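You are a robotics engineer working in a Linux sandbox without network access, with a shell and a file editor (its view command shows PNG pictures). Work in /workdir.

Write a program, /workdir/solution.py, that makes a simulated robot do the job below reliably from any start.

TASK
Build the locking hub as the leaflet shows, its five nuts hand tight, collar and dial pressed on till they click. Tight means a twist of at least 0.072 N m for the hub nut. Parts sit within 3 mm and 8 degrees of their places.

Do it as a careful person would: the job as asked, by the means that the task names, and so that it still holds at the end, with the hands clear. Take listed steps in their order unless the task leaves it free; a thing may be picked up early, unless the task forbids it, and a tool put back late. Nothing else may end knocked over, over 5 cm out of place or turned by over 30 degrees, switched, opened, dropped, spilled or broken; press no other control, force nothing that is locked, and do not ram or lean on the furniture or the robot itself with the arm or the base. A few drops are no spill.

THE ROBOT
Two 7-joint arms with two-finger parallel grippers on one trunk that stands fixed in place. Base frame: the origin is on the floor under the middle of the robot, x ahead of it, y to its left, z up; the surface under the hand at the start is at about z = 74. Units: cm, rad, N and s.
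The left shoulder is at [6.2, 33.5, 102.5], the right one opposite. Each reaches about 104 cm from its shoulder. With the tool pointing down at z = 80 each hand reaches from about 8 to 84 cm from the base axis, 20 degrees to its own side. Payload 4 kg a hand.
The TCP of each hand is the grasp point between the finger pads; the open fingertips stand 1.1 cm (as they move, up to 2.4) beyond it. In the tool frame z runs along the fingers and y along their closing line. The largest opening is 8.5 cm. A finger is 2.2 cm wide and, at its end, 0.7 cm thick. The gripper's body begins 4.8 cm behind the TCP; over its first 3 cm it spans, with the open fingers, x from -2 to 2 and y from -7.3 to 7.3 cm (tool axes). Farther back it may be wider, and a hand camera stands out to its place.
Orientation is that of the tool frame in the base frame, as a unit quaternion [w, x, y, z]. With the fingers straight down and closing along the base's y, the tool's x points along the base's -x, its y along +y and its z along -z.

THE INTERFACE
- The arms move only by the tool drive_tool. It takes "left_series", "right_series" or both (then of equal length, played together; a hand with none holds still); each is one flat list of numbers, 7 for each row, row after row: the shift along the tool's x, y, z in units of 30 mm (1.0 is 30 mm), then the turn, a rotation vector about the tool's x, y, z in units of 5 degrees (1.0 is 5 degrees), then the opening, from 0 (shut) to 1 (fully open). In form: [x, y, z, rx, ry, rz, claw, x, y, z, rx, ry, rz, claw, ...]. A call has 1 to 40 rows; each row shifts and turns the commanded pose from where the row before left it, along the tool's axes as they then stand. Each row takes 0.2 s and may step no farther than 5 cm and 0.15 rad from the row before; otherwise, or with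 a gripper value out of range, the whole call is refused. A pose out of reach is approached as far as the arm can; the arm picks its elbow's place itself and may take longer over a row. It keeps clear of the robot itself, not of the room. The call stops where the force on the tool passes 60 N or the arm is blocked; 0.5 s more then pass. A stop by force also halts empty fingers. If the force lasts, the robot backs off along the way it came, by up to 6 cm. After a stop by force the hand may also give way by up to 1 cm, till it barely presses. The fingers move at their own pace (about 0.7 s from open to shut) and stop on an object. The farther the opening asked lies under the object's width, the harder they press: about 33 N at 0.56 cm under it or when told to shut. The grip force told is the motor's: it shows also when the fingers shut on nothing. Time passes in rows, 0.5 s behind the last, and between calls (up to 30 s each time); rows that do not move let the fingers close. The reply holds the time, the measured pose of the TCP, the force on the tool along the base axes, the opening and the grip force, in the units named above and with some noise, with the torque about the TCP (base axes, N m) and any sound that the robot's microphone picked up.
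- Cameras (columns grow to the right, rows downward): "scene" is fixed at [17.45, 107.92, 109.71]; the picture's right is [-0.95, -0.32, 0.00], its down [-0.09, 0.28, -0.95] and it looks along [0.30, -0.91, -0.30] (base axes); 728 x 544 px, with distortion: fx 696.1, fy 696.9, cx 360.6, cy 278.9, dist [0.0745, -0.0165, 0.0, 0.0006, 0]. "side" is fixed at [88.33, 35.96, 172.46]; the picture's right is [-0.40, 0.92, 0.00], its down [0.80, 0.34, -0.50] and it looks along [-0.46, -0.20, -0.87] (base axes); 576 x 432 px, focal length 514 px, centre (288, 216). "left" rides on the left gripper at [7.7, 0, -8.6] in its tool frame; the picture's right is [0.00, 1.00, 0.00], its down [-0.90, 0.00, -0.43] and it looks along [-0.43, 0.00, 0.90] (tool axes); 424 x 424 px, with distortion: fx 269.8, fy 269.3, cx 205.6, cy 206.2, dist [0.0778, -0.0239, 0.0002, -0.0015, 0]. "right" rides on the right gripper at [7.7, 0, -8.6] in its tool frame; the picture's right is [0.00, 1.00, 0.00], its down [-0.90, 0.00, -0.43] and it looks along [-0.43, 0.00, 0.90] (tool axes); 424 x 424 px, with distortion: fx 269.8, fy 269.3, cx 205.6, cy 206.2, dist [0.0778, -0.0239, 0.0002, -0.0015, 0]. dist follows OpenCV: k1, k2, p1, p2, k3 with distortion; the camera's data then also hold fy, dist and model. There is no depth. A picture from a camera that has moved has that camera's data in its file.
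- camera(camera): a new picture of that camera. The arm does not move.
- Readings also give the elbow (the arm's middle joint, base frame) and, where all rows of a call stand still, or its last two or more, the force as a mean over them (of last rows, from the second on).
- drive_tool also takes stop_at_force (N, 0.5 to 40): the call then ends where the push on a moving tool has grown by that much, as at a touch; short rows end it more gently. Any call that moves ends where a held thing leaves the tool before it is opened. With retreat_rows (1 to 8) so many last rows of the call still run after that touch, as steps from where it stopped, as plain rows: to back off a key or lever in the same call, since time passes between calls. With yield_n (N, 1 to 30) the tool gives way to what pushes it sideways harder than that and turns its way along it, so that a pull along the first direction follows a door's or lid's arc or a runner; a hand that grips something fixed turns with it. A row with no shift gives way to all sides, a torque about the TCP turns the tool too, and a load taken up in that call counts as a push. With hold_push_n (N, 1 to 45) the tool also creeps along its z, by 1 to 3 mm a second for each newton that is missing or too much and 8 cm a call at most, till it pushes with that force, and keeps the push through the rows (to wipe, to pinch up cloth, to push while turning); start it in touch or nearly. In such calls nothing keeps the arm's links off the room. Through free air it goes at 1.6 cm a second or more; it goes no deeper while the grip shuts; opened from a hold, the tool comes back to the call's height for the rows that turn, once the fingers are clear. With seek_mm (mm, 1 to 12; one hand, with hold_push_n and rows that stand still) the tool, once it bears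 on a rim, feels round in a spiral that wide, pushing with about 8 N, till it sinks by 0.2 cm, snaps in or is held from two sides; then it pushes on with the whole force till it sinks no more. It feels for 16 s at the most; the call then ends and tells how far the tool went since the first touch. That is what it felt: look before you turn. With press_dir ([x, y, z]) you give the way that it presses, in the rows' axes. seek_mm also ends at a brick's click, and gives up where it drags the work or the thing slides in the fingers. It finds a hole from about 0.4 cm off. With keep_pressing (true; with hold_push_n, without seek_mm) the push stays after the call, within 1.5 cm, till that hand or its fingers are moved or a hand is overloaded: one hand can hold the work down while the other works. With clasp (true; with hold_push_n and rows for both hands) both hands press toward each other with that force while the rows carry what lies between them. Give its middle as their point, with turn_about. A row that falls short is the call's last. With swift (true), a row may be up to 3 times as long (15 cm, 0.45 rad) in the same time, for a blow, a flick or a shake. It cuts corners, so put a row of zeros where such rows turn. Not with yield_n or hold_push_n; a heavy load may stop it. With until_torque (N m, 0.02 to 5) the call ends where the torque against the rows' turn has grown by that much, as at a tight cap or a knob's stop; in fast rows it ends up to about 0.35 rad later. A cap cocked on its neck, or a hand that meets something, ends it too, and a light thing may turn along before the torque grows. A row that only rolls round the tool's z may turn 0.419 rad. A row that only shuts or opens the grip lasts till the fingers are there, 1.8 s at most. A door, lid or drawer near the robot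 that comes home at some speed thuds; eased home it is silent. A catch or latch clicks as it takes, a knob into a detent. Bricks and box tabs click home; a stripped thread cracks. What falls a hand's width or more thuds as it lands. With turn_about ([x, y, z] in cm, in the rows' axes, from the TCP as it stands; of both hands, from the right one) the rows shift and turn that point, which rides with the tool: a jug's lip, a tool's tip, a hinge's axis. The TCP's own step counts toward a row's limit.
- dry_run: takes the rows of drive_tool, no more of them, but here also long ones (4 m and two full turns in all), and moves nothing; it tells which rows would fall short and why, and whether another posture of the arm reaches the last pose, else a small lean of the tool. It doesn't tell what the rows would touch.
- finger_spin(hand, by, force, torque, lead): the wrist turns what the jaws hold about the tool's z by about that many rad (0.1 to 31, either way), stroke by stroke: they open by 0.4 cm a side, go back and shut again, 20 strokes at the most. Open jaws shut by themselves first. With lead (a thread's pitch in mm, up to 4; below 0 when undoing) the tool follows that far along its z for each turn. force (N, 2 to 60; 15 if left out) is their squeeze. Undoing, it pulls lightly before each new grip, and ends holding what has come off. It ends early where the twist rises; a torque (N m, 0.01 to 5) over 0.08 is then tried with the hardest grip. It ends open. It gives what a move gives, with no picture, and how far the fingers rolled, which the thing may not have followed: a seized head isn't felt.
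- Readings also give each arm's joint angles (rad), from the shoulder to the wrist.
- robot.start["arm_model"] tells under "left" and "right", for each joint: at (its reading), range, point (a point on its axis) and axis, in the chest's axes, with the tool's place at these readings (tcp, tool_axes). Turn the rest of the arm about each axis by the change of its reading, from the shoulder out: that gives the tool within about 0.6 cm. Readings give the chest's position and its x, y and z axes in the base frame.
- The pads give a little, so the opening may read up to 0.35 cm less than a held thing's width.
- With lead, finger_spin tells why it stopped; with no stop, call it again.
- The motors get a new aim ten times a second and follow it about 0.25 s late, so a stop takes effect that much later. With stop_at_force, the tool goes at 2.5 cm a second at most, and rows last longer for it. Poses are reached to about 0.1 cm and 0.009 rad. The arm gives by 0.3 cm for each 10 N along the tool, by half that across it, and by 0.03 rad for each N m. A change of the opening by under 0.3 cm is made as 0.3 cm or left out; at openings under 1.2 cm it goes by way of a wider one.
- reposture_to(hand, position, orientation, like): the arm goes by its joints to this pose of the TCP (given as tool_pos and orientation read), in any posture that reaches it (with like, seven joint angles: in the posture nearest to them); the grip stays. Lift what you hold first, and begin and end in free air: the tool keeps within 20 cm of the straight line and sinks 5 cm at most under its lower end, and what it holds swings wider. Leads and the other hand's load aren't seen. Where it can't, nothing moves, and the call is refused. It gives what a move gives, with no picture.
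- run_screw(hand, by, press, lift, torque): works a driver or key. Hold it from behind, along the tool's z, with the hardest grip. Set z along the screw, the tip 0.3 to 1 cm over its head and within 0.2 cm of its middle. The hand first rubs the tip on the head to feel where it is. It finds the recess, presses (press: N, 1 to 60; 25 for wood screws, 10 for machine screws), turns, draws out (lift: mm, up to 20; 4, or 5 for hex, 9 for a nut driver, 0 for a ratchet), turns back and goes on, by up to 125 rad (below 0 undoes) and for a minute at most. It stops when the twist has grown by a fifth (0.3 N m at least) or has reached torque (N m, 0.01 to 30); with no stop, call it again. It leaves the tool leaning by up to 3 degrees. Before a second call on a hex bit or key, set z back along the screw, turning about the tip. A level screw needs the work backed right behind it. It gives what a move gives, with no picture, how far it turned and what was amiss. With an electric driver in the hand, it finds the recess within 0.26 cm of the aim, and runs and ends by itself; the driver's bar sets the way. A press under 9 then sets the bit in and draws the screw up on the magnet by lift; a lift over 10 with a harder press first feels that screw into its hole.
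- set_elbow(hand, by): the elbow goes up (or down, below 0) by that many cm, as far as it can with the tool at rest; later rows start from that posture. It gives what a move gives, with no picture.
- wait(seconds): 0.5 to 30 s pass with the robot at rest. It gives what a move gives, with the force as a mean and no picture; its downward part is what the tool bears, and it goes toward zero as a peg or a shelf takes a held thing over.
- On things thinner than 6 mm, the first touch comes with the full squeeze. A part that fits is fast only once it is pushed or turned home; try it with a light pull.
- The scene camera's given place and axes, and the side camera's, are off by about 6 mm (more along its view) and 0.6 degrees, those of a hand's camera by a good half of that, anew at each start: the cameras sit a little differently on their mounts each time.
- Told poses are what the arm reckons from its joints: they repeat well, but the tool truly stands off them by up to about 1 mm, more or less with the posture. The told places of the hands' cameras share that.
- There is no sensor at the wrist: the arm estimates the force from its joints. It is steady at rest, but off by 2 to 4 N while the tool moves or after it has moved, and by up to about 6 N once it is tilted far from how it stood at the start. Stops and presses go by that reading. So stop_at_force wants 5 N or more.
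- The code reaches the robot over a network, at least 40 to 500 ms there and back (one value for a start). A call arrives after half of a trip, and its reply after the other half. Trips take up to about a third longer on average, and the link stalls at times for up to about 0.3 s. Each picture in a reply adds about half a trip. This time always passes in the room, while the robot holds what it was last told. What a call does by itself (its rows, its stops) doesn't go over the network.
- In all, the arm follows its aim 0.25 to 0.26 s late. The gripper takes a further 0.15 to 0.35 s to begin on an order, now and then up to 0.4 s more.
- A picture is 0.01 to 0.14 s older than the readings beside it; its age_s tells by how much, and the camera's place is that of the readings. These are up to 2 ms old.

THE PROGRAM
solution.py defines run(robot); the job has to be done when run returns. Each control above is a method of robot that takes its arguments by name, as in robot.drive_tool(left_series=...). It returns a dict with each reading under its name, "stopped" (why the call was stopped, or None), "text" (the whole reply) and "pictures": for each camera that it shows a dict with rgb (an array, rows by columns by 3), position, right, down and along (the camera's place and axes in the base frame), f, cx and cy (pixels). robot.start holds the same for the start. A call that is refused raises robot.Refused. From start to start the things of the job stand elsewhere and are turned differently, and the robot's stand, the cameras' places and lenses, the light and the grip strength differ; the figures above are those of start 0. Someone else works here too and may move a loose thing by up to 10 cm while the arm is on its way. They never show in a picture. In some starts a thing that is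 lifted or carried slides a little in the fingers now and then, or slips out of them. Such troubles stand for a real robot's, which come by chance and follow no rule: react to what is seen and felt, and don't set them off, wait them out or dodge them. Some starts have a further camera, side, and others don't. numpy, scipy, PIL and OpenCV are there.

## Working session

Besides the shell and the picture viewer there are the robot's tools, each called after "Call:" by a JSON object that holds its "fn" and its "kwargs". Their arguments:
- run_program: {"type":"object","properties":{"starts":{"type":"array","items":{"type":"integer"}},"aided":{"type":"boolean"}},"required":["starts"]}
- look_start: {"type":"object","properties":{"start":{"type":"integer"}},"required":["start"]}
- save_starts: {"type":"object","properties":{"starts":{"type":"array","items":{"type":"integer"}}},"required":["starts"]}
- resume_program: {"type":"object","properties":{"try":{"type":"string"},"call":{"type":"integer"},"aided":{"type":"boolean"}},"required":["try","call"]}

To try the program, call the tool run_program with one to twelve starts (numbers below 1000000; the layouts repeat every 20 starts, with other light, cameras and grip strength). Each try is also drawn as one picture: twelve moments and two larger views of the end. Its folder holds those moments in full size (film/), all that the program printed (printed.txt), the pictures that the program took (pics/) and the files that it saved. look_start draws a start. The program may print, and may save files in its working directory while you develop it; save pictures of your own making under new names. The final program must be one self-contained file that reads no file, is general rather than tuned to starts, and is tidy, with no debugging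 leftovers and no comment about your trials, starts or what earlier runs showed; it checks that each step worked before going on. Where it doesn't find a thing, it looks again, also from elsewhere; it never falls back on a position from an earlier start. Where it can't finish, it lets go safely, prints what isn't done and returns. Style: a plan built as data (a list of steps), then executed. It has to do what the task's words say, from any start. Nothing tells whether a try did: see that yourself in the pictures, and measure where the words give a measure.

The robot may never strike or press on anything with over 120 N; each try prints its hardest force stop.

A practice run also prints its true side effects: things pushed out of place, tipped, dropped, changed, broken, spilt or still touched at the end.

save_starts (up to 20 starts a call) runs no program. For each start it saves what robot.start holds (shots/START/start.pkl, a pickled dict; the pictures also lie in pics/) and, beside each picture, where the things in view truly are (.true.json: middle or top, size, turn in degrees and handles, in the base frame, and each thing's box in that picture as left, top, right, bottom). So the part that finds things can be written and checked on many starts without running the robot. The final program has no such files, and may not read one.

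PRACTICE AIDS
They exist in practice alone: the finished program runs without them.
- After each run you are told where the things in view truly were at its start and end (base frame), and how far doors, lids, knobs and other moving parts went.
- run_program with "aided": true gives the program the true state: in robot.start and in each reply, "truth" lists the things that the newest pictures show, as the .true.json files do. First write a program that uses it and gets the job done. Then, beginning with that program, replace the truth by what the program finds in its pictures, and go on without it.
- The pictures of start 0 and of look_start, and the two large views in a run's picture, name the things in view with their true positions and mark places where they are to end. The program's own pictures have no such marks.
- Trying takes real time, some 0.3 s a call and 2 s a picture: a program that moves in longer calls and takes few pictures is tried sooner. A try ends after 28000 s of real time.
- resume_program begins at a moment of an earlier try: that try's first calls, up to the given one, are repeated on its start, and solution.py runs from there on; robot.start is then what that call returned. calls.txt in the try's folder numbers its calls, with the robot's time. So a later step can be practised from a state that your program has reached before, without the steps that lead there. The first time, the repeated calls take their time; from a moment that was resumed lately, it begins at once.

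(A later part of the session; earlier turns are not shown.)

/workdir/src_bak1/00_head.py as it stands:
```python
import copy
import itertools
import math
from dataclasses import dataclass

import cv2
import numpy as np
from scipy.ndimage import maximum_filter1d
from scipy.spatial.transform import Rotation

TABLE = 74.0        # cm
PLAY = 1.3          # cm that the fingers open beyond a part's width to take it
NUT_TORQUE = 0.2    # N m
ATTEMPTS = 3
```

```bash
cd /workdir && cat src/00_head.py src/10_geometry.py src/20_models.py
```

```text
import copy
import functools
import itertools
import math
from dataclasses import dataclass

import cv2
import numpy as np
from scipy.ndimage import maximum_filter1d
from scipy.spatial.transform import Rotation

TABLE = 74.0        # cm
PLAY = 1.3          # cm that the fingers open beyond a part's width to take it
NUT_TORQUE = 0.2    # N m
ATTEMPTS = 5


# ----------------------------------------------------------------------------- geometry

def turn(vector):
    return Rotation.from_rotvec(vector).as_matrix()


def turn_z(angle):
    return turn([0.0, 0.0, angle])


def wrap(angle, period=2 * math.pi):
    return (angle + period / 2) % period - period / 2


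def polar(radius, angle):
    return np.stack([radius * np.cos(angle), radius * np.sin(angle)], -1)


def length(vector):
    return float(np.linalg.norm(vector))


def make_pose(xy, z=TABLE, yaw=0.0):
    """A pose is x, y, z of a thing's foot, its leans about x and y, and its yaw."""
    return np.array([xy[0], xy[1], z, 0.0, 0.0, yaw])


def axes_of(pose):
    return turn([pose[3], pose[4], 0.0]) @ turn_z(pose[5])


def to_world(pose, points):
    return np.asarray(points) @ axes_of(pose).T + pose[:3]


def to_local(pose, points):
    return (np.asarray(points) - pose[:3]) @ axes_of(pose)


def pose_from(position, axes):
    x, y, z = axes[:, 2]
    lean = polar(math.atan2(math.hypot(x, y), z), math.atan2(x, -y))
    flat = turn([*lean, 0.0]).T @ axes
    return np.r_[position, lean, math.atan2(flat[1, 0], flat[0, 0])]


def compose(pose, inner):
    """The pose of something whose pose within `pose` is `inner`."""
    whole = pose_from(to_world(pose, inner[:3]), axes_of(pose) @ axes_of(inner))
    whole[5] = pose[5] + inner[5] + wrap(whole[5] - pose[5] - inner[5])
    return whole


def invert(pose):
    inverse = pose_from(to_local(pose, np.zeros(3)), axes_of(pose).T)
    inverse[5] = wrap(inverse[5] + pose[5]) - pose[5]
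    return inverse


def raised(pose, height):
    return pose + [0, 0, height, 0, 0, 0]


def lean_of(pose):
    return length(pose[3:5])


def spun(pose, angle):
    return pose + [0, 0, 0, 0, 0, angle]


def leaning(pose, angle):
    """Turned about its own y axis."""
    return compose(pose, np.array([0.0, 0.0, 0.0, 0.0, angle, 0.0]))


def square(half_side, step):
    line = np.arange(-round(half_side / step), round(half_side / step) + 1) * step
    return np.stack(np.meshgrid(line, line, indexing="ij"), -1)


def with_z(xy, z):
    xy = np.asarray(xy, float)
    return np.concatenate([xy, np.broadcast_to(z, xy.shape[:-1])[..., None]], -1)


class Solid:
    def distance(self, points):
        """About how far points lie outside it."""
        return np.maximum(self.margin(points[:, :2]), np.maximum(points[:, 2] - self.z1, self.z0 - points[:, 2]))

    def showing(self, edges):
        twin = copy.copy(self)
        twin.edges = edges
        return twin


class Tube(Solid):
    """An upright cylinder, with a bore if one is given. `edges` names the ones that show well:
    t top rim, i top of the bore, b bottom rim, j bottom of the bore, s sides."""

    def __init__(self, radius, z0, z1, bore=0.0, at=(0.0, 0.0), edges="tibs"):
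        self.radius, self.z0, self.z1, self.bore = radius, z0, z1, bore
        self.at, self.edges = np.array(at, float), edges

    def moved(self, xy, z):
        return Tube(self.radius, self.z0 + z, self.z1 + z, self.bore, self.at + xy, self.edges)

    def outline(self, eye, spacing):
        """Points on the edges and the edges' directions there."""
        rims = {"t": (self.radius, self.z1), "b": (self.radius, self.z0),
                "i": (self.bore, self.z1), "j": (self.bore, self.z0)}
        for key, (radius, z) in rims.items():
            if key in self.edges and radius > 0:
                angle = np.linspace(0, 2 * math.pi, max(12, int(2 * math.pi * radius / spacing)), False)
                yield with_z(self.at + polar(radius, angle), z), with_z(polar(1.0, angle + math.pi / 2), 0.0)
        away = eye[:2] - self.at
        if "s" in self.edges and length(away) > 1.5 * self.radius:
            z = np.arange(self.z0 + spacing, self.z1 - spacing / 2, 2 * spacing)
            for side in (-1, 1):
                angle = math.atan2(away[1], away[0]) + side * math.acos(self.radius / length(away))
                foot = np.tile(self.at + polar(self.radius, angle), (len(z), 1))
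                yield with_z(foot, z), np.tile([0.0, 0.0, 1.0], (len(z), 1))

    def hides(self, points, eye, skin=0.012):
        ray = eye - points
        rise = np.where(np.abs(ray[:, 2]) < 1e-6, 1e-6, ray[:, 2])
        low, high = (np.clip((z - points[:, 2]) / rise, 0, 1) for z in (self.z0 + skin, self.z1 - skin))
        enter, leave = np.where(rise > 0, (low, high), (high, low))
        start, flat = points[:, :2] - self.at, ray[:, :2]
        nearest = np.clip(-(start * flat).sum(1) / ((flat * flat).sum(1) + 1e-9), enter, leave)
        near, first, last = (np.hypot(*(start + t[:, None] * flat).T) for t in (nearest, enter, leave))
        return (leave > enter) & (near < self.radius - skin) & (np.maximum(first, last) > self.bore + skin)

    def hull(self):
        rim = self.at + polar(self.radius, np.linspace(0, 2 * math.pi, 24, False))
        return np.r_[with_z(rim, self.z0), with_z(rim, self.z1)]

    def margin(self, xy):
        radius = np.hypot(xy[..., 0] - self.at[0], xy[..., 1] - self.at[1])
        return np.maximum(radius - self.radius, self.bore - radius) if self.bore else radius - self.radius


class Block(Solid):
    """An upright prism over a convex polygon whose corners run anticlockwise."""

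    def __init__(self, corners, z0, z1, edges="tbs"):
        self.corners, self.z0, self.z1, self.edges = np.array(corners, float), z0, z1, edges
        self.sides = np.roll(self.corners, -1, 0) - self.corners
        self.normals = self.sides[:, ::-1] * [1, -1] / np.hypot(*self.sides.T)[:, None]
        self.offsets = (self.normals * self.corners).sum(1)

    def moved(self, xy, z):
        """Its turn at the new place is not known, so its edges no longer count."""
        return Block(self.corners + xy, self.z0 + z, self.z1 + z, "")

    def outline(self, eye, spacing):
        for corner, side in zip(self.corners, self.sides):
            count = max(2, int(length(side) / spacing))
            along = corner + side * ((np.arange(count) + 0.5) / count)[:, None]
            for key, z in (("t", self.z1), ("b", self.z0)):
                if key in self.edges:
                    yield with_z(along, z), with_z(np.tile(side / length(side), (count, 1)), 0.0)
            if "s" in self.edges:
                z = np.arange(self.z0 + spacing, self.z1 - spacing / 2, 2 * spacing)
                yield with_z(np.tile(corner, (len(z), 1)), z), np.tile([0.0, 0.0, 1.0], (len(z), 1))

    def hides(self, points, eye, skin=0.012):
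        normals = np.r_[with_z(self.normals, 0.0), [[0, 0, 1], [0, 0, -1]]]
        room = np.r_[self.offsets, self.z1, -self.z0] - skin - points @ normals.T
        rate = (eye - points) @ normals.T
        cross = room / np.where(np.abs(rate) < 1e-9, 1e-9, rate)
        enter = np.where(rate < 0, cross, 0).max(1)
        leave = np.where(rate >= 0, cross, 1).min(1)
        return leave > np.maximum(enter, 0)

    def hull(self):
        return np.r_[with_z(self.corners, self.z0), with_z(self.corners, self.z1)]

    def margin(self, xy):
        return (xy @ self.normals.T - self.offsets).max(-1)


def edges_seen(solids, eye, spacing):
    """Points on the edges that the solids do not hide from the eye, and the edges' directions there."""
    pieces = [piece for solid in solids for piece in solid.outline(eye, spacing)]
    points, along = (np.concatenate(column) for column in zip(*pieces))
    seen = ~np.any([solid.hides(points, eye) for solid in solids], 0)
    return points[seen], along[seen]


def rectangle(half_x, half_y):
    return [(half_x, half_y), (-half_x, half_y), (-half_x, -half_y), (half_x, -half_y)]


# ----------------------------------------------------------------------------- the hand's shape

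FULL_GAP, WRIST = 8.5, 30.95
TOOL_IN_HAND = np.diag([-1.0, 1.0, -1.0])
CAMERA_PLACE = np.array([7.7, 0.0, -8.6])
CAMERA_AXES = turn([0.0, -0.4455, 0.0]) @ turn_z(math.pi / 2)


def fingertip(gap):
    """How far the fingertips stand beyond the TCP at this opening."""
    return math.sqrt(5.715 ** 2 - (gap / 2 - 0.49) ** 2) - 3.26


def hand_boxes(gap):
    """The fingers, their links and the gripper's body, as x, y and z ranges in tool axes."""
    tip, inner = fingertip(gap), gap / 2
    boxes = [((-3.0, 3.0), (-3.8, 3.8), (-7.8, -6.0))]
    for x, y0, y1, z0, z1 in ((1.1, inner, inner + 0.75, tip - 3.8, tip),
                              (0.8, inner + 0.7, inner + 1.5, tip - 3.8, tip - 0.9),
                              (1.4, inner + 0.4, inner + 3.0, tip - 6.0, tip - 3.6),
                              (2.0, max(inner - 1.0, 0.0), inner + 3.2, -7.8, tip - 4.2)):
        boxes += [((-x, x), (y0, y1), (z0, z1)), ((-x, x), (-y1, -y0), (z0, z1))]
    return boxes


@functools.cache
def hand_surface(gap):
    """Points on the lower and side faces of the hand, the wrist and the camera, in the hand's frame."""
    knuckles = [((-1.6, 1.6), (-y, y), (-9.0, fingertip(gap) - back))
                for y, back in ((5.0 + gap / 4, 5.4), (6.0 + gap / 6, 6.4), (6.7 + gap / 12, 7.4))]
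    behind = [((-4.6, 4.6), (-4.6, 4.6), (-30.0, -12.0)), ((3.0, 11.0), (-2.6, 2.6), (-13.0, -6.8))]
    points = []
    for box in hand_boxes(gap) + knuckles + behind:
        xs, ys, zs = (np.linspace(a, b, min(int((b - a) / step), 16) + 2) for (a, b), step in zip(box, (0.5, 0.5, 1.5)))
        points += [*itertools.product(xs, ys, zs[-1:]), *itertools.product(xs[[0, -1]], ys, zs[:-1])]
    return np.array(points) @ TOOL_IN_HAND


# ----------------------------------------------------------------------------- the things (cm)

FIFTH = 2 * math.pi / 5
STUDS = polar(4.42, FIFTH * np.arange(5))
FLANGE, SHAFT_TOP, STUD_TOP = 5.2, 9.1, 11.08
PITCH = 1.25  # mm

HUB = ([Block(rectangle(8.53, 8.53), 0.0, 0.8, "t"), Tube(7.84, 0.8, 2.24, edges="t"),
        Tube(5.42, 2.24, FLANGE, edges="t"), Tube(1.4, FLANGE, SHAFT_TOP - 0.15, edges="s"),
        Tube(1.24, SHAFT_TOP - 0.15, SHAFT_TOP, edges="t")]
       + [Tube(0.37, FLANGE, STUD_TOP - 0.15, at=at, edges="bs") for at in STUDS]
       + [Tube(0.27, STUD_TOP - 0.15, STUD_TOP, at=at, edges="t") for at in STUDS]
       + [Tube(0.46, 2.24, 4.4, at=-at * 7.02 / 4.42, edges="t") for at in STUDS]
       + [Tube(0.79, 0.8, 0.93, at=at, edges="t") for at in rectangle(7.23, 7.23)])


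RACK_TOP = 3.0
SPACER_POSTS, WASHER_POST = [(-5.0, -3.2), (0.0, -3.2), (5.0, -3.2), (-6.2, 3.0), (-1.8, 3.0)], (4.4, 2.8)
RACK = ([Block(rectangle(8.45, 5.95), 0.0, 1.6, "tb"), Tube(2.0, 1.6, RACK_TOP, at=WASHER_POST, edges=""),
         Tube(1.25, RACK_TOP, 3.55, at=WASHER_POST, edges="t")]
        + [Tube(0.65, 1.6, RACK_TOP, at=at, edges="") for at in SPACER_POSTS]
        + [Tube(0.32, RACK_TOP, 3.6, at=at, edges="t") for at in SPACER_POSTS])


def leaflet_stand(half_width):
    """Steps that enclose the board, which leans back from its bottom edge on the y axis."""
    return [Block(np.array([(22.0, 1), (x, 1), (x, -1), (22.0, -1)]) * [1, half_width], 0.0, 1.9 * (x + 1.5), "")
            for x in np.arange(0.0, 16.0, 1.5)]


def stud_holes(z):
    return [Tube(0.44, z, z, at=at, edges="t") for at in STUDS]


@dataclass(frozen=True, eq=False)
class Part:
    name: str
    solids: list
    colours: tuple
    face: tuple             # inner radius, outer radius and height of the ring that it shows from above
    period: float           # the turn after which it looks the same; 0 if it is round
    width: float            # between the pads
    grip: tuple             # x and y of its axis and its yaw in the hand's frame; fingertips' height over its foot
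    heights: tuple          # of its foot over the table: where it meets its mate, is let go, and is seated
    pressed: tuple = None   # the fingers' gap and the height over its foot at which they press it home

    def hull(self):
        return np.concatenate([solid.hull() for solid in self.solids])

    def filling(self):
        """Points all through it."""
        plane = square(self.radius, self.radius / 12).reshape(-1, 2)
        grid = np.concatenate([with_z(plane, z) for z in np.linspace(0, self.height, 9)])
        return grid[np.min([solid.distance(grid) for solid in self.solids], 0) <= 1e-6]

    @property
    def height(self):
        return self.hull[:, 2].max()

    @property
    def radius(self):
        return self.hull[:, 0].max()

    @property
    def reversible(self):
        return self not in (GEAR, COVER, NUT, DIAL)

    def middle(self, pose):
        return to_world(pose, [0.0, 0.0, self.filling[:, 2].mean()])

    def tilt(self, pose):
        return min(lean_of(pose), math.pi - lean_of(pose)) if self.reversible else lean_of(pose)


WASHER = Part("thrust washer", [Tube(2.6, 0.0, 0.4, 1.47, edges="tib")],
              ("copper",), (1.5, 2.6, 0.4), 0.0, 5.2, (0.55, 0.0, 0.0, -0.2), (SHAFT_TOP, FLANGE + 1.7, FLANGE))
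GEAR = Part("drive gear", [Tube(2.65, 0.0, 1.0, 1.47, edges="j"), Tube(1.945, 1.0, 2.4, 1.47, edges="tib")],
            ("grey",), (1.5, 2.7, 1.2), 0.0, 3.9, (0.55, 0.0, 0.0, 1.2), (SHAFT_TOP, FLANGE + 0.55, FLANGE + 0.4))
RING = Part("clutch ring", [Tube(3.2, 0.0, 1.4, 2.06, edges="tibj")],
            ("brass", "wood"), (2.1, 3.2, 1.4), 0.0, 6.4, (0.55, 0.0, 0.0, 0.3), (FLANGE + 2.8, FLANGE + 1.55, FLANGE + 1.4))
COLLAR = Part("retaining collar", [Tube(1.9, 0.0, 0.8, 1.48, edges="tibj")],
              ("grey",), (1.5, 1.9, 0.6), 0.0, 3.8, (0.0, 0.0, 0.0, 0.2), (SHAFT_TOP, FLANGE + 3.05, FLANGE + 2.8), (3.1, 0.8))
BODY = Part("hub body", [Tube(5.4, 0.0, 3.4, 3.4, edges="tib")] + stud_holes(3.4),
            ("grey",), (3.4, 5.4, 3.4), FIFTH, 2.18, (0.0, 4.31, math.pi / 2, 1.6), (STUD_TOP, FLANGE + 1.4, FLANGE))
COVER = Part("hub cover", [Tube(5.38, 0.0, 1.2, 2.22, edges="tibj")] + stud_holes(1.2),
             ("grey",), (2.2, 5.4, 1.2), FIFTH, 3.45, (0.0, 3.655, math.pi / 2, 0.2), (STUD_TOP, FLANGE + 3.85, FLANGE + 3.4))
SPACER = Part("stud spacer", [Tube(0.84, 0.0, 0.5, 0.465, edges="tib")],
              ("brass", "wood"), (0.0, 0.85, 0.4), 0.0, 1.68, (0.0, 0.0, 0.0, -0.15), (STUD_TOP, FLANGE + 4.95, FLANGE + 4.6))
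NUT = Part("hub nut", [Tube(0.8, 0.0, 0.2, 0.39, edges="bj"), Tube(0.39, 1.3, 1.3, edges="t"),
                       Block(polar(0.75, np.arange(6) * math.pi / 3), 0.2, 1.3, "ts")],
           ("grey",), (0.0, 0.75, 0.8), math.pi / 3, 1.3, (0.0, 0.0, 0.0, 0.35), (STUD_TOP, STUD_TOP, FLANGE + 5.1))
DIAL = Part("dial", [Tube(2.15, 0.0, 0.6, edges=""), Tube(2.57, 0.6, 1.0, edges="t"),
                     Block(rectangle(2.06, 0.45), 1.0, 3.05, "ts")],
            ("red",), (0.0, 2.55, 1.0), math.pi, 0.9, (0.0, 0.0, 0.0, 1.15), (FLANGE + 4.6, FLANGE + 4.15, FLANGE + 4.0), (1.8, 1.0))
STOCK = {BODY: 1, COVER: 1, RING: 1, DIAL: 1, COLLAR: 1, GEAR: 1, WASHER: 1, NUT: 5, SPACER: 5}


@dataclass(eq=False)
class Thing:
    solids: list
    pose: np.ndarray
    part: Part = None
    trust: float = 1.0
    post: tuple = None

    def room(self, points):
        """How far each of its solids lies from the nearest of these points; far ones are left out."""
        local = to_local(self.pose, points)
        local = local[local[:, 2] < max(solid.z1 for solid in self.solids) + 1.5]
        return [solid.distance(local).min() for solid in self.solids] if len(local) else []
```

```bash
cd /workdir && cat src/30_vision.py src/35_search.py src/36_lost.py
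```

```text
# ----------------------------------------------------------------------------- pictures

# log(green / red) and log(green / blue), less the mat's
COLOURS = {"mat": (0.0, 0.0), "grey": (-0.21, -0.12), "brass": (-0.40, 0.38), "wood": (-0.48, 0.2),
           "copper": (-0.71, 0.36), "red": (-1.0, -0.08)}
NOT_MAT = tuple(COLOURS)[1:]


class Picture:
    """A hand camera's picture, taken with the TCP at `tool_place` and the fingers `gap` apart.
    `mount` is that hand's correction of the camera's nominal pose."""

    def __init__(self, shot, tool_place, gap, mount):
        self.rgb = np.asarray(shot["rgb"], np.float32)
        self.soft = cv2.GaussianBlur(self.rgb, (0, 0), 0.7)
        told = np.stack([shot["right"], shot["down"], shot["along"]], 1)
        self.told_axes = Rotation.from_matrix(told).as_matrix()
        self.focal = np.array([shot["f"], shot.get("fy", shot["f"])], float)
        self.centre = np.array([shot["cx"], shot["cy"]], float)
        self.dist = np.array(shot.get("dist", np.zeros(5)), float)
        self.mount = mount
        self.tool_axes = self.told_axes @ CAMERA_AXES.T
        self.tool_place = np.array(tool_place, float)
        self.told_place = self.tool_place + self.tool_axes @ CAMERA_PLACE
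        self.clear = np.full(self.rgb.shape[:2], 255, np.uint8)
        corners = np.array([list(itertools.product(*box)) for box in hand_boxes(gap)])
        self.cover(corners @ self.tool_axes.T + self.tool_place, 5 if mount.any() else 35)
        self.past_hand, self.labels, self.screens = self.clear, {}, []

    def camera(self, mount=None):
        mount = self.mount if mount is None else mount
        return self.told_place + self.told_axes @ mount[:3], self.told_axes @ turn(mount[3:])

    def project(self, points, mount=None):
        place, axes = self.camera(mount)
        seen = (points - place) @ axes
        depth = np.maximum(seen[..., 2], 0.5)
        x, y = np.clip(seen[..., 0] / depth, -1.3, 1.3), np.clip(seen[..., 1] / depth, -1.3, 1.3)
        k1, k2, p1, p2, k3 = self.dist
        r2 = x * x + y * y
        radial = 1 + r2 * (k1 + r2 * (k2 + r2 * k3))
        u = x * radial + 2 * p1 * x * y + p2 * (r2 + 2 * x * x)
        v = y * radial + p1 * (r2 + 2 * y * y) + 2 * p2 * x * y
        return np.stack([u, v], -1) * self.focal + self.centre

    def cover(self, hulls, margin):
        """Takes the pixels that these convex bodies cover out of use."""
        mask = np.full(self.rgb.shape[:2], 255, np.uint8)
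        for hull in hulls:
            cv2.fillConvexPoly(mask, cv2.convexHull(np.round(self.project(hull)).astype(np.int32)), 0)
        self.clear = self.clear & cv2.erode(mask, np.ones((margin, margin), np.uint8))

    def without(self, solids, pose, margin=5):
        rest = copy.copy(self)
        rest.cover([to_world(pose, solid.hull()) for solid in solids], margin)
        return rest

    def behind(self, solids, pose):
        """The same picture, in which edges that these solids hide are not looked for."""
        rest = copy.copy(self)
        rest.screens = self.screens + [(solids, pose)]
        return rest

    def within(self, pose):
        """The same picture, for things whose poses are given within another pose."""
        rest = copy.copy(self)
        rest.told_place, rest.told_axes = to_local(pose, self.told_place), axes_of(pose).T @ self.told_axes
        rest.screens = [(solids, compose(invert(pose), frame)) for solids, frame in self.screens]
        return rest

    def tint(self, *kinds):
        """1 where a pixel's colour is of one of these kinds, else 0."""
        if not self.labels:
            level = np.log(cv2.GaussianBlur(self.rgb, (0, 0), 1.0) + 12)
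            chroma = level[..., 1:2] - level[..., [0, 2]]
            some = chroma[self.past_hand > 0][::7]
            mat = np.median(some[some[:, 0] >= np.percentile(some[:, 0], 80)], 0)
            for _ in range(3):
                mat = np.median(some[np.linalg.norm(some - mat, axis=1) < 0.1], 0)
            nearest = np.argmin([np.linalg.norm(chroma - mat - colour, axis=-1) for colour in COLOURS.values()], 0)
            self.labels.update({kind: nearest == k for k, kind in enumerate(COLOURS)})
        return np.any([self.labels[kind] for kind in kinds], 0).astype(np.float32)

    def sample(self, image, pixels, mode=cv2.INTER_LINEAR):
        flat = pixels.reshape(-1, 2).astype(np.float32)
        grid = np.pad(flat, ((0, 1024 - len(flat) % 1024), (0, 0))).reshape(-1, 1024, 2)
        values = cv2.remap(image, grid, None, mode).reshape(-1, *image.shape[2:])
        return values[:len(flat)].reshape(*pixels.shape[:-1], *image.shape[2:])

    def shows(self, pixels):
        inside = ((pixels > 4) & (pixels < np.array(self.rgb.shape[1::-1]) - 5)).all(-1)
        return inside & (self.sample(self.clear, pixels, cv2.INTER_NEAREST) > 0)

    def edges(self, solids, pose, pitch=2.0):
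        """The model's edge points that are in view, with their pixels and normals in the picture."""
        eye = to_local(pose, self.camera()[0])
        points, along = edges_seen(solids, eye, pitch * length(eye) / self.focal[0])
        places = to_world(pose, points)
        pixels = self.project(places)
        keep = self.shows(pixels)
        for screen, frame in self.screens:
            local, eye = to_local(frame, places), to_local(frame, self.camera()[0])
            for solid in screen:
                keep &= ~solid.hides(local, eye)
        points, pixels = points[keep], pixels[keep]
        run = self.project(to_world(pose, points + 0.01 * along[keep])) - pixels
        normals = run[:, ::-1] * [1, -1] / (np.hypot(*run.T)[:, None] + 1e-9)
        return points, pixels, normals

    def contrast(self, pixels, normals):
        """Colour change across an edge, per pixel and relative to the brightness there."""
        one, other = (self.sample(self.soft, pixels + side * 0.6 * normals) for side in (-1, 1))
        return np.linalg.norm(one - other, axis=-1) / (1.2 * ((one + other).mean(-1) / 2 + 40))

    def match(self, solids, pose, reach):
        """For each model edge point, the picture's edge within `reach` pixels, and its weight."""
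        points, pixels, normals = self.edges(solids, pose)
        steps = np.arange(-reach - 0.5, reach + 0.51, 0.5)
        profile = self.contrast(pixels[:, None] + steps[:, None] * normals[:, None], normals[:, None])
        before, middle, after = profile[:, :-2], profile[:, 1:-1], profile[:, 2:]
        peaks = (middle >= before) & (middle > after)
        merit = peaks * np.sqrt(middle) * np.exp(-0.7 * (steps[1:-1] / reach) ** 2)
        best = np.arange(len(points)), merit.argmax(1)
        bend = np.minimum((before - 2 * middle + after)[best], -1e-6)
        offset = steps[1:-1][best[1]] + np.clip(0.25 * (before - after)[best] / bend, -0.3, 0.3)
        weight = peaks[best] * np.clip((middle[best] - 0.03) / 0.12, 0, 1)
        return points, pixels + offset[:, None] * normals, normals, weight


def scan(picture, solids, pose, span, step, yaws=(0.0,), count=1):
    """The `count` distinct shifts and turns of a pose that lay the model's edges best on the picture's."""
    shifts = with_z(square(span, step).reshape(-1, 2), 0.0)
    scores = np.zeros((len(yaws), len(shifts)))
    for k, yaw in enumerate(yaws):
        turned = spun(pose, yaw)
        points, _, normals = picture.edges(solids, turned, pitch=4.0)
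        if len(points) >= 8:
            contrast = picture.contrast(picture.project(to_world(turned, points) + shifts[:, None]), normals)
            scores[k] = (contrast / (contrast + 0.12)).mean(1)
    found = []
    for _ in range(count):
        k, best = np.unravel_index(scores.argmax(), scores.shape)
        found.append(spun(pose, yaws[k]) + np.r_[shifts[best], 0, 0, 0])
        scores[:, np.linalg.norm(shifts - shifts[best], axis=1) < 3 * step] = -1.0
    return found


def fit(pictures, solids, pose, spread, mount_spread=None, reaches=(4.0, 2.5, 1.5, 1.5)):
    """Fits a pose to the edges in the pictures. `spread` tells how far each of its six numbers may
    be off (0: fixed). With `mount_spread` the camera's mount is fitted too, in place.
    Returns the pose and the share of the model's edges that were found where they belong."""
    mount = pictures[0].mount
    spread = np.r_[spread, np.zeros(6) if mount_spread is None else mount_spread]
    free = np.flatnonzero(spread)
    prior = np.r_[pose, np.zeros(6)]
    state = np.r_[pose, mount]
    share = 0.0
    for reach in reaches:
        matches = [picture.match(solids, state[:6], reach) for picture in pictures]
        weight = np.concatenate([match[3] for match in matches])
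        if len(weight) < 12:
            return state[:6], 0.0

        def misses(x):
            return np.concatenate([((picture.project(to_world(x[:6], points), x[6:]) - found) * normals).sum(1)
                                   for picture, (points, found, normals, _) in zip(pictures, matches)])

        miss = misses(state)
        slopes = np.stack([(misses(state + 1e-4 * np.eye(12)[k]) - miss) / 1e-4 for k in free], 1)
        change = np.zeros(len(free))
        for _ in range(6):
            robust = 0.3 * weight / (1 + ((miss + slopes @ change) / (0.3 * reach)) ** 2)
            normal = slopes.T @ (slopes * robust[:, None]) + np.diag(spread[free] ** -2.0)
            change = -np.linalg.solve(normal, slopes.T @ (robust * miss) + (state - prior)[free] / spread[free] ** 2)
        state[free] += change
        if mount_spread is not None:
            mount[:] = state[6:]
        share = float(np.mean(np.minimum(3 * weight, 1) * (np.abs(miss + slopes @ change) < 0.9)))
    return state[:6], share


# ----------------------------------------------------------------------------- finding things

CELL = 0.25
GRID = np.stack(np.meshgrid(np.arange(12.0, 92.0, CELL), np.arange(-68.0, 68.0, CELL), indexing="ij"), -1)


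def cells(points):
    """The row and column of each point in a top view."""
    return np.clip(np.round((points[:, :2] - GRID[0, 0]) / CELL).astype(int), 0, np.array(GRID.shape[:2]) - 1)


def masked(pictures, things):
    for thing in things:
        pictures = [picture.without(thing.solids, thing.pose) for picture in pictures]
    return pictures


def top_view(pictures, z, colours):
    """The share of the pictures that show these colours on a level plane z over the table, nearer
    ones counting more; NaN where none shows the plane."""
    plane = with_z(GRID, TABLE + z).astype(np.float32)
    total, count = np.zeros((2, *GRID.shape[:2]), np.float32)
    for picture in pictures:
        pixels = picture.project(plane)
        weight = picture.shows(pixels) * (np.square(plane - picture.camera()[0]).sum(-1) / 1e3) ** -2
        total += weight * picture.sample(picture.tint(*colours), pixels)
        count += weight
    return np.where(count > 0, total / np.maximum(count, 1e-9), np.nan)


def patches(mask):
    """The connected patches of a top view, as arrays of points, the largest first."""
    count, labels = cv2.connectedComponents(mask.astype(np.uint8))
    return sorted((GRID[labels == k].astype(np.float32) for k in range(1, count)), key=len, reverse=True)


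def ring_mean(view, inner, outer, least=0.6):
    """For each cell, the view's mean between two radii around it; NaN where too little is seen."""
    radius = np.linalg.norm(square(outer, CELL), axis=-1)
    kernel = ((radius >= inner) & (radius <= outer)).astype(np.float32)
    total, seen = (cv2.filter2D(image, -1, kernel / kernel.sum(), borderType=cv2.BORDER_CONSTANT)
                   for image in (np.nan_to_num(view), np.isfinite(view).astype(np.float32)))
    return np.where(seen > least, total / np.maximum(seen, least), np.nan)


def peaks(score, least, apart, most):
    score = np.nan_to_num(score, nan=-1.0)
    for _ in range(most):
        best = np.unravel_index(score.argmax(), score.shape)
        if score[best] < least:
            return
        yield GRID[best], score[best]
        score[np.linalg.norm(GRID - GRID[best], axis=-1) < apart] = -1.0


def best_views(pictures, solids, pose, count):
    """The pictures that show most of a model's edges."""
    ranked = sorted(((len(picture.edges(solids, pose, 4.0)[0]), k) for k, picture in enumerate(pictures)), reverse=True)
    return [pictures[k] for points, k in ranked[:count] if points >= max(8, ranked[0][0] / 2)]


def search_hub(pictures):
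    view = top_view(pictures, 1.0, NOT_MAT)
    score = ring_mean(view, 0.0, 8.0) - 0.5 * ring_mean(view, 11.0, 13.5)
    found = []
    for xy, _ in peaks(score, 0.6, 6.0, 6):
        pose = make_pose(xy)
        picture = best_views(pictures, HUB, pose, 1)[0]
        pose, = scan(picture, [solid for solid in HUB[1:] if not solid.at.any()], pose, 4.0, 0.25)
        pose, = scan(picture, HUB, pose, 0.5, 0.25, np.arange(-math.pi, math.pi, 0.05))
        found.append(fit([picture], HUB, pose, [1, 1, 0.5, 0, 0, 0.1]))
    pose, share = max(found, key=lambda each: each[1], default=(None, 0.0))
    return make_pose(pose[:2], TABLE, pose[5]) if share > 0.5 else None


def search_leaflet(pictures, hub):
    """The stand's bottom edge is the longest side of the largest patch behind the hub that faces the robot."""
    behind = (GRID[..., 0] > hub[0] + 5) & (np.abs(GRID[..., 1] - hub[1]) < 42)
    covered = behind & (top_view(pictures, 0.0, NOT_MAT) > 0.6)
    covered = cv2.morphologyEx(covered.astype(np.uint8), cv2.MORPH_OPEN, np.ones((13, 13), np.uint8))
    for patch in patches(covered)[:1]:
        corners = cv2.approxPolyDP(cv2.convexHull(patch), 0.8, True)[:, 0]
        sides = [(b[1] - a[1], a, b) for b, a in zip(corners, np.roll(corners, -1, 0))]
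        _, a, b = max(sides, key=lambda side: side[0] - 0.5 * (side[1][0] + side[2][0]))
        if length(b - a) > 20:
            pose = make_pose((a + b) / 2, TABLE, math.atan2(a[0] - b[0], b[1] - a[1]))
            local = to_local(pose, with_z(patch, TABLE))
            edge = local[local[:, 0] < 2.0, 1]
            return Thing(leaflet_stand(np.ptp(edge) / 2 + 1.0), compose(pose, make_pose((0.0, (edge.min() + edge.max()) / 2), 0.0)))
    return None


def locate(part, pictures, guess, span, spread=(0.5, 0.5, 0.08, 0.0, 0.0)):
    """The pose of a part within `span` of a guess, and the share of its edges that bear it out."""
    fits = [(guess, 0.0)]
    yaws = np.arange(-part.period / 2, part.period / 2 + 0.01, 0.08)
    for picture in best_views(pictures, part.solids, guess, 2):
        starts = scan(picture, part.solids, guess, span, 0.08, yaws, 3) + scan(picture, part.solids, guess, 0, 1, yaws)
        fits += [fit([picture], part.solids, start, [*spread, 0.2 * bool(part.period)], reaches=(2.5, 1.5, 1.5))
                 for start in starts]
    return max(fits, key=lambda each: each[1])


def search_rack(pictures, posts, last):
    """The wooden rack and the parts on these of its posts. It is turned much as it was when `last` seen,
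    or else the way in which the parts are seen best."""
    for patch in patches(top_view(pictures, 1.6, ("wood", "brass", "copper")) > 0.5):
        middle, sides, angle = cv2.minAreaRect(patch)
        if 15 < max(sides) < 22 and 10 < min(sides) < 16:
            pose = make_pose(middle, TABLE, math.radians(angle) + (sides[0] < sides[1]) * math.pi / 2)
            picture = best_views(pictures, RACK, pose, 1)[0]
            pose, = scan(picture, RACK[:1], pose, 0.8, 0.16, np.arange(-0.06, 0.07, 0.03))
            pose, _ = fit([picture], RACK[:1], pose, [1, 1, 0, 0, 0, 0.1])
            ways = []
            for rack in (pose, spun(pose, math.pi)):
                if last is None or abs(wrap(rack[5] - last.pose[5])) <= math.pi / 2:
                    ways.append([Thing(RACK, rack)])
                    for post, part in posts.items():
                        at, share = locate(part, pictures, compose(rack, make_pose(post, RACK_TOP)), 0.32)
                        ways[-1].append(Thing(part.solids, at, part, (1 + share) / 2, post))
            dbg('rack', *[np.array([thing.trust for thing in way]) for way in ways])  #DEV
            return [thing for thing in max(ways, key=lambda way: sum(thing.trust for thing in way)) if thing.trust > 0.68]
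    return []


def search_part(part, pictures, most, mat):
    """Up to `most` parts of one kind that stand on the mat, of which `mat` is the outline in a top view."""
    inner, outer, z = part.face
    view = top_view(pictures, z, part.colours)
    score = ring_mean(view, inner, outer) - ring_mean(view, outer + 0.4, outer + 1.0, 0.3)
    if inner:
        score -= 0.5 * np.nan_to_num(ring_mean(view, 0.0, inner - 0.5))
    found = []
    for xy, likeness in peaks(score * mat, 0.3, outer + 0.8, most + 3):
        pose, share = locate(part, pictures, make_pose(xy), 0.4 + 0.15 * outer)
        dbg("?", part.name, xy, likeness, pose, share)  #DEV
        if share > 0.45:
            found.append(Thing(part.solids, pose, part, (2 * likeness + share) / 3))
    return sorted(found, key=lambda thing: -thing.trust)[:most]


# ----------------------------------------------------------------------------- finding a part however it lies

def ground(things, xy):
    """How high upright things stand at these places."""
    tops = np.full(xy.shape[:-1], TABLE)
    for thing in things:
        local = (xy - thing.pose[:2]) @ turn_z(thing.pose[5])[:2, :2]
        for solid in thing.solids:
            tops = np.maximum(tops, (solid.margin(local) < -0.05) * (thing.pose[2] + solid.z1))
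    return tops


def orientations(part, step):
    spins = np.arange(0, part.period - 0.1, 0.35) if part in (NUT, DIAL) else [0.0]
    most = math.pi / 2 if part.reversible else math.pi
    for tilt in np.linspace(0, most, round(most / step) + 1):
        for azimuth in np.linspace(0, 2 * math.pi, max(1, round(2 * math.pi * math.sin(tilt) / step)), False):
            for spin in spins:
                pose = np.r_[0.0, 0.0, 0.0, polar(tilt, azimuth), azimuth + spin]
                yield pose - np.r_[part.middle(pose), 0.0, 0.0, 0.0]


def rests(part, tops, spots, cell):
    """For each orientation about its middle: the spots (cells of `tops`) over which the part would rest
    with support on all sides, and its middle's height there."""
    body, sides = np.r_[part.filling, part.hull], polar(1.0, np.arange(8) * math.pi / 4)
    for pose in orientations(part, 1.15 * cell / part.radius):
        points = to_world(pose, body)
        points = points[np.argsort(points[:, 2])]
        offsets = np.round(points[:, :2] / cell).astype(int) @ (tops.shape[1], 1)
        offsets, lowest = np.unique(offsets, return_index=True)
        points = points[lowest].astype(np.float32)
        lifts = tops.take(offsets[:, None] + spots) - points[:, 2:]
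        height = lifts.max(0)
        support = np.min([lifts[side].max(0) for side in sides @ points[:, :2].T > -0.4 * cell], 0)
        stable = height - support < 0.6 * cell
        if stable.any():
            yield pose, stable, height[stable]


def search_lost(part, pictures, things, place, span, guesses):
    """The pose in which a part rests on or beside the things, within `span` of a place, and how well
    the pictures bear it out."""
    return make_pose(place), 0.0
```

```bash
cd /workdir && cat src/40_hand.py src/45_bench.py
```

```text
# ----------------------------------------------------------------------------- moving a hand

class Trouble(Exception):
    """A step did not work out; the message tells what was seen or felt."""


class Hand:
    """An arm. Its poses are the TCP's, with the fingers down; at yaw 0 the camera is on the robot's side.
    `part` is what it holds, `held` that part's pose in the hand's frame and `width` the gap at which it was taken."""

    def __init__(self, robot, name, sounds):
        self.robot, self.name, self.sounds = robot, name, sounds
        self.side = 1 if name == "left" else -1
        self.shoulder = np.array([6.2, 33.5 * self.side, 102.5])
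        self.mount, self.hub = np.zeros(6), None
        self.part = self.held = self.width = None
        self.opening = FULL_GAP
        self.note(robot.start)

    def note(self, reply):
        w, x, y, z = reply[self.name + "_orientation"]
        axes = Rotation.from_quat([x, y, z, w]).as_matrix() @ TOOL_IN_HAND
        self.pose = pose_from(reply[self.name + "_tool_pos"], axes)
        rolled = self.easy_yaw(self.pose) - self.side * reply[self.name + "_joint angles"][6]
        self.pose[5] = rolled + wrap(self.pose[5] - rolled)
        self.gap = reply[self.name + "_finger_gap"]
        self.sounds.append(reply.get("heard", ""))
        self.reply = reply

    def easy_yaw(self, place, roll=0.0):
        """The yaw at a place at which the wrist is `roll` from the middle of its range, towards yaw 0."""
        away = place[:2] - self.shoulder[:2]
        return math.atan2(away[1], away[0]) + self.side * (math.pi - roll)

    def reaches(self, pose):
        stretch = length(to_world(pose, [0.0, 0.0, WRIST]) - self.shoulder)
        return 25.0 < stretch < 72.0 and abs(pose[5] - self.easy_yaw(pose)) < 2.35

    def outline(self):
        """Points on the hand and on what it holds."""
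        other = to_world(self.held, self.part.hull) if self.part else hand_surface(round(self.opening, 1))
        return np.r_[hand_surface(round(self.gap, 1)), other]

    def rows_between(self, start, target, step):
        change = target - start
        count = max(1, math.ceil(max(length(change[:3]) / step, (length(change[3:5]) + abs(change[5])) / 0.14)))
        poses = np.linspace(start, target, count + 1)
        for one, other in zip(poses, poses[1:]):
            axes, next_axes = axes_of(one) @ TOOL_IN_HAND, axes_of(other) @ TOOL_IN_HAND
            spin = Rotation.from_matrix(axes.T @ next_axes).as_rotvec(degrees=True)
            yield [*((other - one)[:3] @ axes / 3), *(spin / 5), self.opening / FULL_GAP]

    def drive(self, rows, **options):
        """Plays rows; returns why they were stopped, if they were."""
        for first in range(0, len(rows), 40):
            series = [float(value) for row in rows[first:first + 40] for value in row]
            self.note(self.robot.drive_tool(**{self.name + "_series": series}, **options))
            log(self, options)  #DEV
            if self.reply["stopped"] or "out of reach" in self.reply["text"]:
                break
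        return self.reply["stopped"] or ""

    def move(self, *targets, step=1.0, touch=None):
        """Goes through the poses in straight lines, `step` cm a row. With `touch` (N) it stops where
        it meets something, and tells whether it did."""
        poses = [self.pose, *targets]
        rows = [row for one, other in zip(poses, poses[1:]) for row in self.rows_between(one, other, step)]
        self.goal = targets[-1]  #DEV
        stopped = self.drive(rows, **({"stop_at_force": touch} if touch else {}))
        if self.part and abs(self.gap - self.width) > 0.4:
            raise Trouble(f"the {self.part.name} has left the fingers")
        if "left the tool" in stopped and not self.part and len(targets) == 1:
            return self.move(*targets, step=step, touch=touch)
        if stopped and not (touch and "force" in stopped):
            raise Trouble(f"the {self.name} hand was {stopped}")
        if "out of reach" in self.reply["text"] and length((self.pose - targets[-1])[:3]) > 1.0:
            raise Trouble(f"the {self.name} hand fell short")
        return bool(stopped)

    def straighten(self):
        """Brings the elbow back over the line from shoulder to hand, if it has strayed."""
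        joints = self.reply[self.name + "_joint angles"]
        if joints[1] < 0 or abs(joints[2]) > 0.6:
            azimuth = self.easy_yaw(self.pose, math.pi)
            like = [-self.side * azimuth, 0.35, 0.0, 1.3, 0.0, 1.5, self.side * (self.easy_yaw(self.pose) - self.pose[5])]
            x, y, z, w = Rotation.from_matrix(axes_of(self.pose) @ TOOL_IN_HAND).as_quat().tolist()
            self.note(self.robot.reposture_to(hand=self.name, position=self.pose[:3].tolist(),
                                              orientation=[w, x, y, z], like=[float(angle) for angle in like]))
            log(self, "reposture")  #DEV

    def stand(self, rows=1, **options):
        return self.drive([[0.0] * 6 + [self.opening / FULL_GAP]] * rows, **options)

    def grip(self, gap):
        self.opening = min(gap, FULL_GAP)
        self.stand()

    def spin(self, angle, torque):
        """Screws the nut between the fingers on; tells whether the twist rose to `torque`."""
        self.note(self.robot.finger_spin(hand=self.name, by=angle, force=15, torque=torque, lead=PITCH))
        self.opening = self.gap
        log(self, "spin")  #DEV
        return "torque" in (self.reply["stopped"] or "")

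    def look(self):
        shot = self.robot.camera(camera=self.name)
        keep(self, shot)  #DEV
        return Picture(shot["pictures"][self.name], self.pose[:3], self.gap, self.mount)


# ----------------------------------------------------------------------------- what is on the table

class Bench:
    """The hub with what is built on it, and the other things as they were last seen."""

    def __init__(self, hub_pose):
        self.hub = Thing(list(HUB), hub_pose)
        self.built, self.others, self.doubts, self.strays = [], [], [], []
        self.posts = {WASHER_POST: WASHER, **{post: SPACER for post in SPACER_POSTS}}
        self.leaflet = self.rack = self.bare = None

    def update(self, pictures):
        """Finds everything that is not built in yet, large things first, and the strays: patches of the
        mat that none of them explains."""
        self.bare = top_view(pictures, 0.0, ("mat",)) > 0.6
        mat = np.zeros(GRID.shape[:2], np.uint8)
        for patch in patches(self.bare)[:1]:
            cv2.fillConvexPoly(mat, cv2.convexHull(cells(patch)[:, ::-1].astype(np.int32)), 1)
        pictures = masked(pictures, [self.hub])
        self.leaflet = search_leaflet(pictures, self.hub.pose) or self.leaflet
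        self.others = [self.leaflet] if self.leaflet else []
        pictures = masked(pictures, self.others)
        found = search_rack(pictures, self.posts, self.rack) or [self.rack] * bool(self.rack)
        self.rack = found[0] if found else None
        for part in STOCK:
            self.others += found
            pictures = masked(pictures, found)
            found = search_part(part, pictures, self.lacks(part), mat) if self.lacks(part) else []
        self.others += found
        covered = (top_view(masked(pictures, found), 0.5, NOT_MAT) > 0.6) * cv2.erode(mat, np.ones((5, 5), np.uint8))
        self.strays = patches(cv2.morphologyEx(covered, cv2.MORPH_OPEN, np.ones((3, 3), np.uint8)))

    def lacks(self, part):
        """How many parts of this kind are neither built in nor known to lie about."""
        return STOCK[part] - sum(each.part is part for each in self.built + self.others)

    def loose(self, part):
        """The parts of this kind that are most to be trusted; a place where one was missed counts less."""
        def trust(thing):
            return thing.trust - 0.4 * sum(length(thing.pose[:2] - place) < 1.0 for place in self.doubts)

        things = [thing for thing in self.others if thing.part is part]
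        return [thing for thing in things if trust(thing) > max(map(trust, things)) - 0.25]

    def on_mate(self, step):
        """The step's part, if it lies in its place already or, being a nut, on its way there."""
        entry, _, seat = step.part.heights
        for thing in self.others:
            off = compose(invert(compose(self.hub.pose, raised(step.site, seat))), thing.pose)
            if (thing.part is step.part and length(off[:2]) < 0.35 and lean_of(off) < 0.14
                    and off[2] < (entry - seat + 0.3 if step.part is NUT else 0.45)
                    and (step.part is not DIAL or abs(wrap(off[5], math.pi)) < 0.1)):
                return thing
        return None

    def take(self, thing):
        self.others.remove(thing)
        self.posts.pop(thing.post, None)

    def build(self, step):
        self.built.append(step)
        self.hub.solids += [solid.moved(step.site[:2], step.part.heights[2]) for solid in step.part.solids]

    def crowding(self, points, but=None):
        """A cost that grows as these points come near any thing but one, and the least room that they leave."""
        room = np.array([each for thing in [self.hub] + self.others if thing is not but for each in thing.room(points)])
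        return np.square(np.maximum(1.5 - room, 0)).sum(), room.min(initial=9.0)

    def heights(self, hub_as_block=False):
        """A top view of how high things stand, widened by a margin."""
        tops = np.full(GRID.shape[:2], TABLE, np.float32)
        hulls = [to_world(thing.pose, solid.hull()) for thing in [self.hub] + self.others for solid in thing.solids]
        if hub_as_block:
            hulls.append(to_world(self.hub.pose, with_z(HUB[0].corners, STUD_TOP)))
        for hull in sorted(hulls, key=lambda hull: hull[:, 2].max()):
            cv2.fillConvexPoly(tops, cv2.convexHull(cells(hull)[:, ::-1].astype(np.int32)), float(hull[:, 2].max()))
        return cv2.dilate(tops, cv2.getStructuringElement(cv2.MORPH_ELLIPSE, (13, 13)))

    def landing(self, hand):
        """The pose in which the hand sets its load on a bare place nearby, as nearly upright as it can."""
        part, outline = hand.part, hand.outline()

        def fault(lean):
            pose = leaning(np.zeros(6), lean)
            held = compose(pose, hand.held)
            return part.tilt(held) + 0.4 * (to_world(held, part.hull)[:, 2].min() - to_world(pose, outline)[:, 2].min())

        lean = min(np.arange(-10, 26) * 0.05, key=fault)
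        room = cv2.distanceTransform((self.bare & (self.heights() <= TABLE)).astype(np.uint8), cv2.DIST_L2, 5) * CELL
        stretch = np.linalg.norm(GRID - hand.shoulder[:2], axis=-1) - WRIST * math.sin(lean) / 2
        cost = (np.linalg.norm(GRID - hand.pose[:2], axis=-1) + 20 * np.maximum(part.radius + 4.5 - room, 0)
                + 20 * np.maximum(np.abs(stretch - 46) - 12, 0) + 20 * np.maximum(-hand.side * GRID[..., 1] - 10, 0))
        for spot in GRID[::6, ::6].reshape(-1, 2)[np.argsort(cost[::6, ::6].ravel())[:300]]:
            for roll in (0.0, 0.7, -0.7):
                pose = leaning(make_pose((0.0, 0.0), 0.0, hand.easy_yaw(spot, roll)), lean)
                pose[:2] = spot - part.middle(compose(pose, hand.held))[:2]
                pose[2] = TABLE - to_world(pose, outline)[:, 2].min()
                if hand.reaches(pose) and self.crowding(to_world(pose, outline))[1] > 1.4:
                    return pose
        raise Trouble(f"there is no room to set the {part.name} down")


@dataclass(eq=False)
class Grasp:
    """A way to take a thing. `held` is its pose in the hand if it can be built in from this grasp;
    one without it only serves to bring the thing to a place with more room and to stand it up."""
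    hand: Hand
    thing: Thing
    pose: np.ndarray
    width: float
    opening: float
    cost: float
    held: np.ndarray = None

    def approach(self, room):
        """The pose from which the fingers go in, with this much room under them."""
        top = to_local(self.pose, to_world(self.thing.pose, self.thing.part.hull))[:, 2].max()
        return compose(self.pose, make_pose((0.0, 0.0), top + fingertip(self.width) + room))


def proper_grasps(thing, hand):
    part = thing.part
    x, y, yaw, tips = part.grip
    period = part.period or 0.2
    for flip in (1, -1) if y else (1,):
        held = make_pose((x, y * flip), -fingertip(part.width) - max(tips, TABLE + 0.08 - thing.pose[2]), yaw * flip)
        middle = round((hand.easy_yaw(thing.pose) + held[5] - thing.pose[5]) / period)
        for k in range(middle - round(2.5 / period), middle + round(2.5 / period) + 1) if not lean_of(thing.pose) else ():
            pose = compose(spun(thing.pose, k * period), invert(held))
            yield Grasp(hand, thing, pose, part.width, part.width + PLAY, 0.0, held)


def makeshift_grasps(thing, hand):
    """The fingers close along the part's level diameter, on all of it or on its wall, so that leaning
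    the hand stands the part up."""
    part, (x, y, z), easy = thing.part, axes_of(thing.pose)[:, 2], hand.easy_yaw(thing.pose)
    middle, hull, wall = part.middle(thing.pose), to_world(thing.pose, part.hull), part.grip[1]
    yaws = np.arange(-2.2, 2.3, 0.2) if abs(z) > 0.97 else wrap(math.atan2(y, x) - easy + np.array([0, math.pi]))
    leans = (0.0, -0.25, 0.25) if z > 0.97 else (-0.45, -0.25, 0.0, 0.3, 0.6, 0.9, 1.2)
    for yaw, lean in itertools.product(easy + yaws, leans):
        frame = leaning(make_pose(middle, middle[2], yaw), lean)
        held = compose(invert(frame), thing.pose)
        left = min(part.tilt(compose(leaning(np.zeros(6), later), held)) for later in np.arange(-0.45, 1.3, 0.15))
        width = part.width if wall else round(np.ptp(to_local(frame, hull)[:, 1]), 1)
        for side, shift, depth in itertools.product({wall, -wall}, (0, -0.6, 0.6), (0.65, 0.45, 0.3, 0.12, -0.1)):
            pose = compose(frame, make_pose((shift, side), fingertip(width) - depth))
            yield Grasp(hand, thing, pose, width, width + 0.9, 3 * left + abs(lean) + 1.5 * abs(shift) + 3 * math.exp(-3 * depth))


def best_grasp(bench, things, hands, least_room):
    """The roomiest proper grasp or, failing that, the best makeshift."""
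    for kind in (proper_grasps, makeshift_grasps):
        best, least = None, math.inf
        for grasp in sorted((grasp for thing in things for hand in hands for grasp in kind(thing, hand)), key=lambda g: g.cost):
            hand, pose = grasp.hand, grasp.pose
            cost = (grasp.cost + 0.15 * abs(pose[5] - hand.easy_yaw(pose, 1.6))
                    + 0.1 * max(-hand.side * pose[1], 0) + 0.004 * length(pose[:2] - hand.pose[:2]))
            shut, open_ = (to_world(pose, hand_surface(round(gap, 1))) for gap in (grasp.width, grasp.opening))
            if cost < least and hand.reaches(pose) and shut[:, 2].min() > TABLE + 0.04:
                crowding, room = bench.crowding(open_, grasp.thing)
                if grasp.held is None:
                    room = min(room + 0.05, bench.crowding(shut, grasp.thing)[1] + 0.15, *grasp.thing.room(open_))
                if room > least_room and cost + crowding < least:
                    best, least = grasp, cost + crowding
        if best:
            return best
    raise Trouble("no hand can get at it" if things else "it is not in sight")
```

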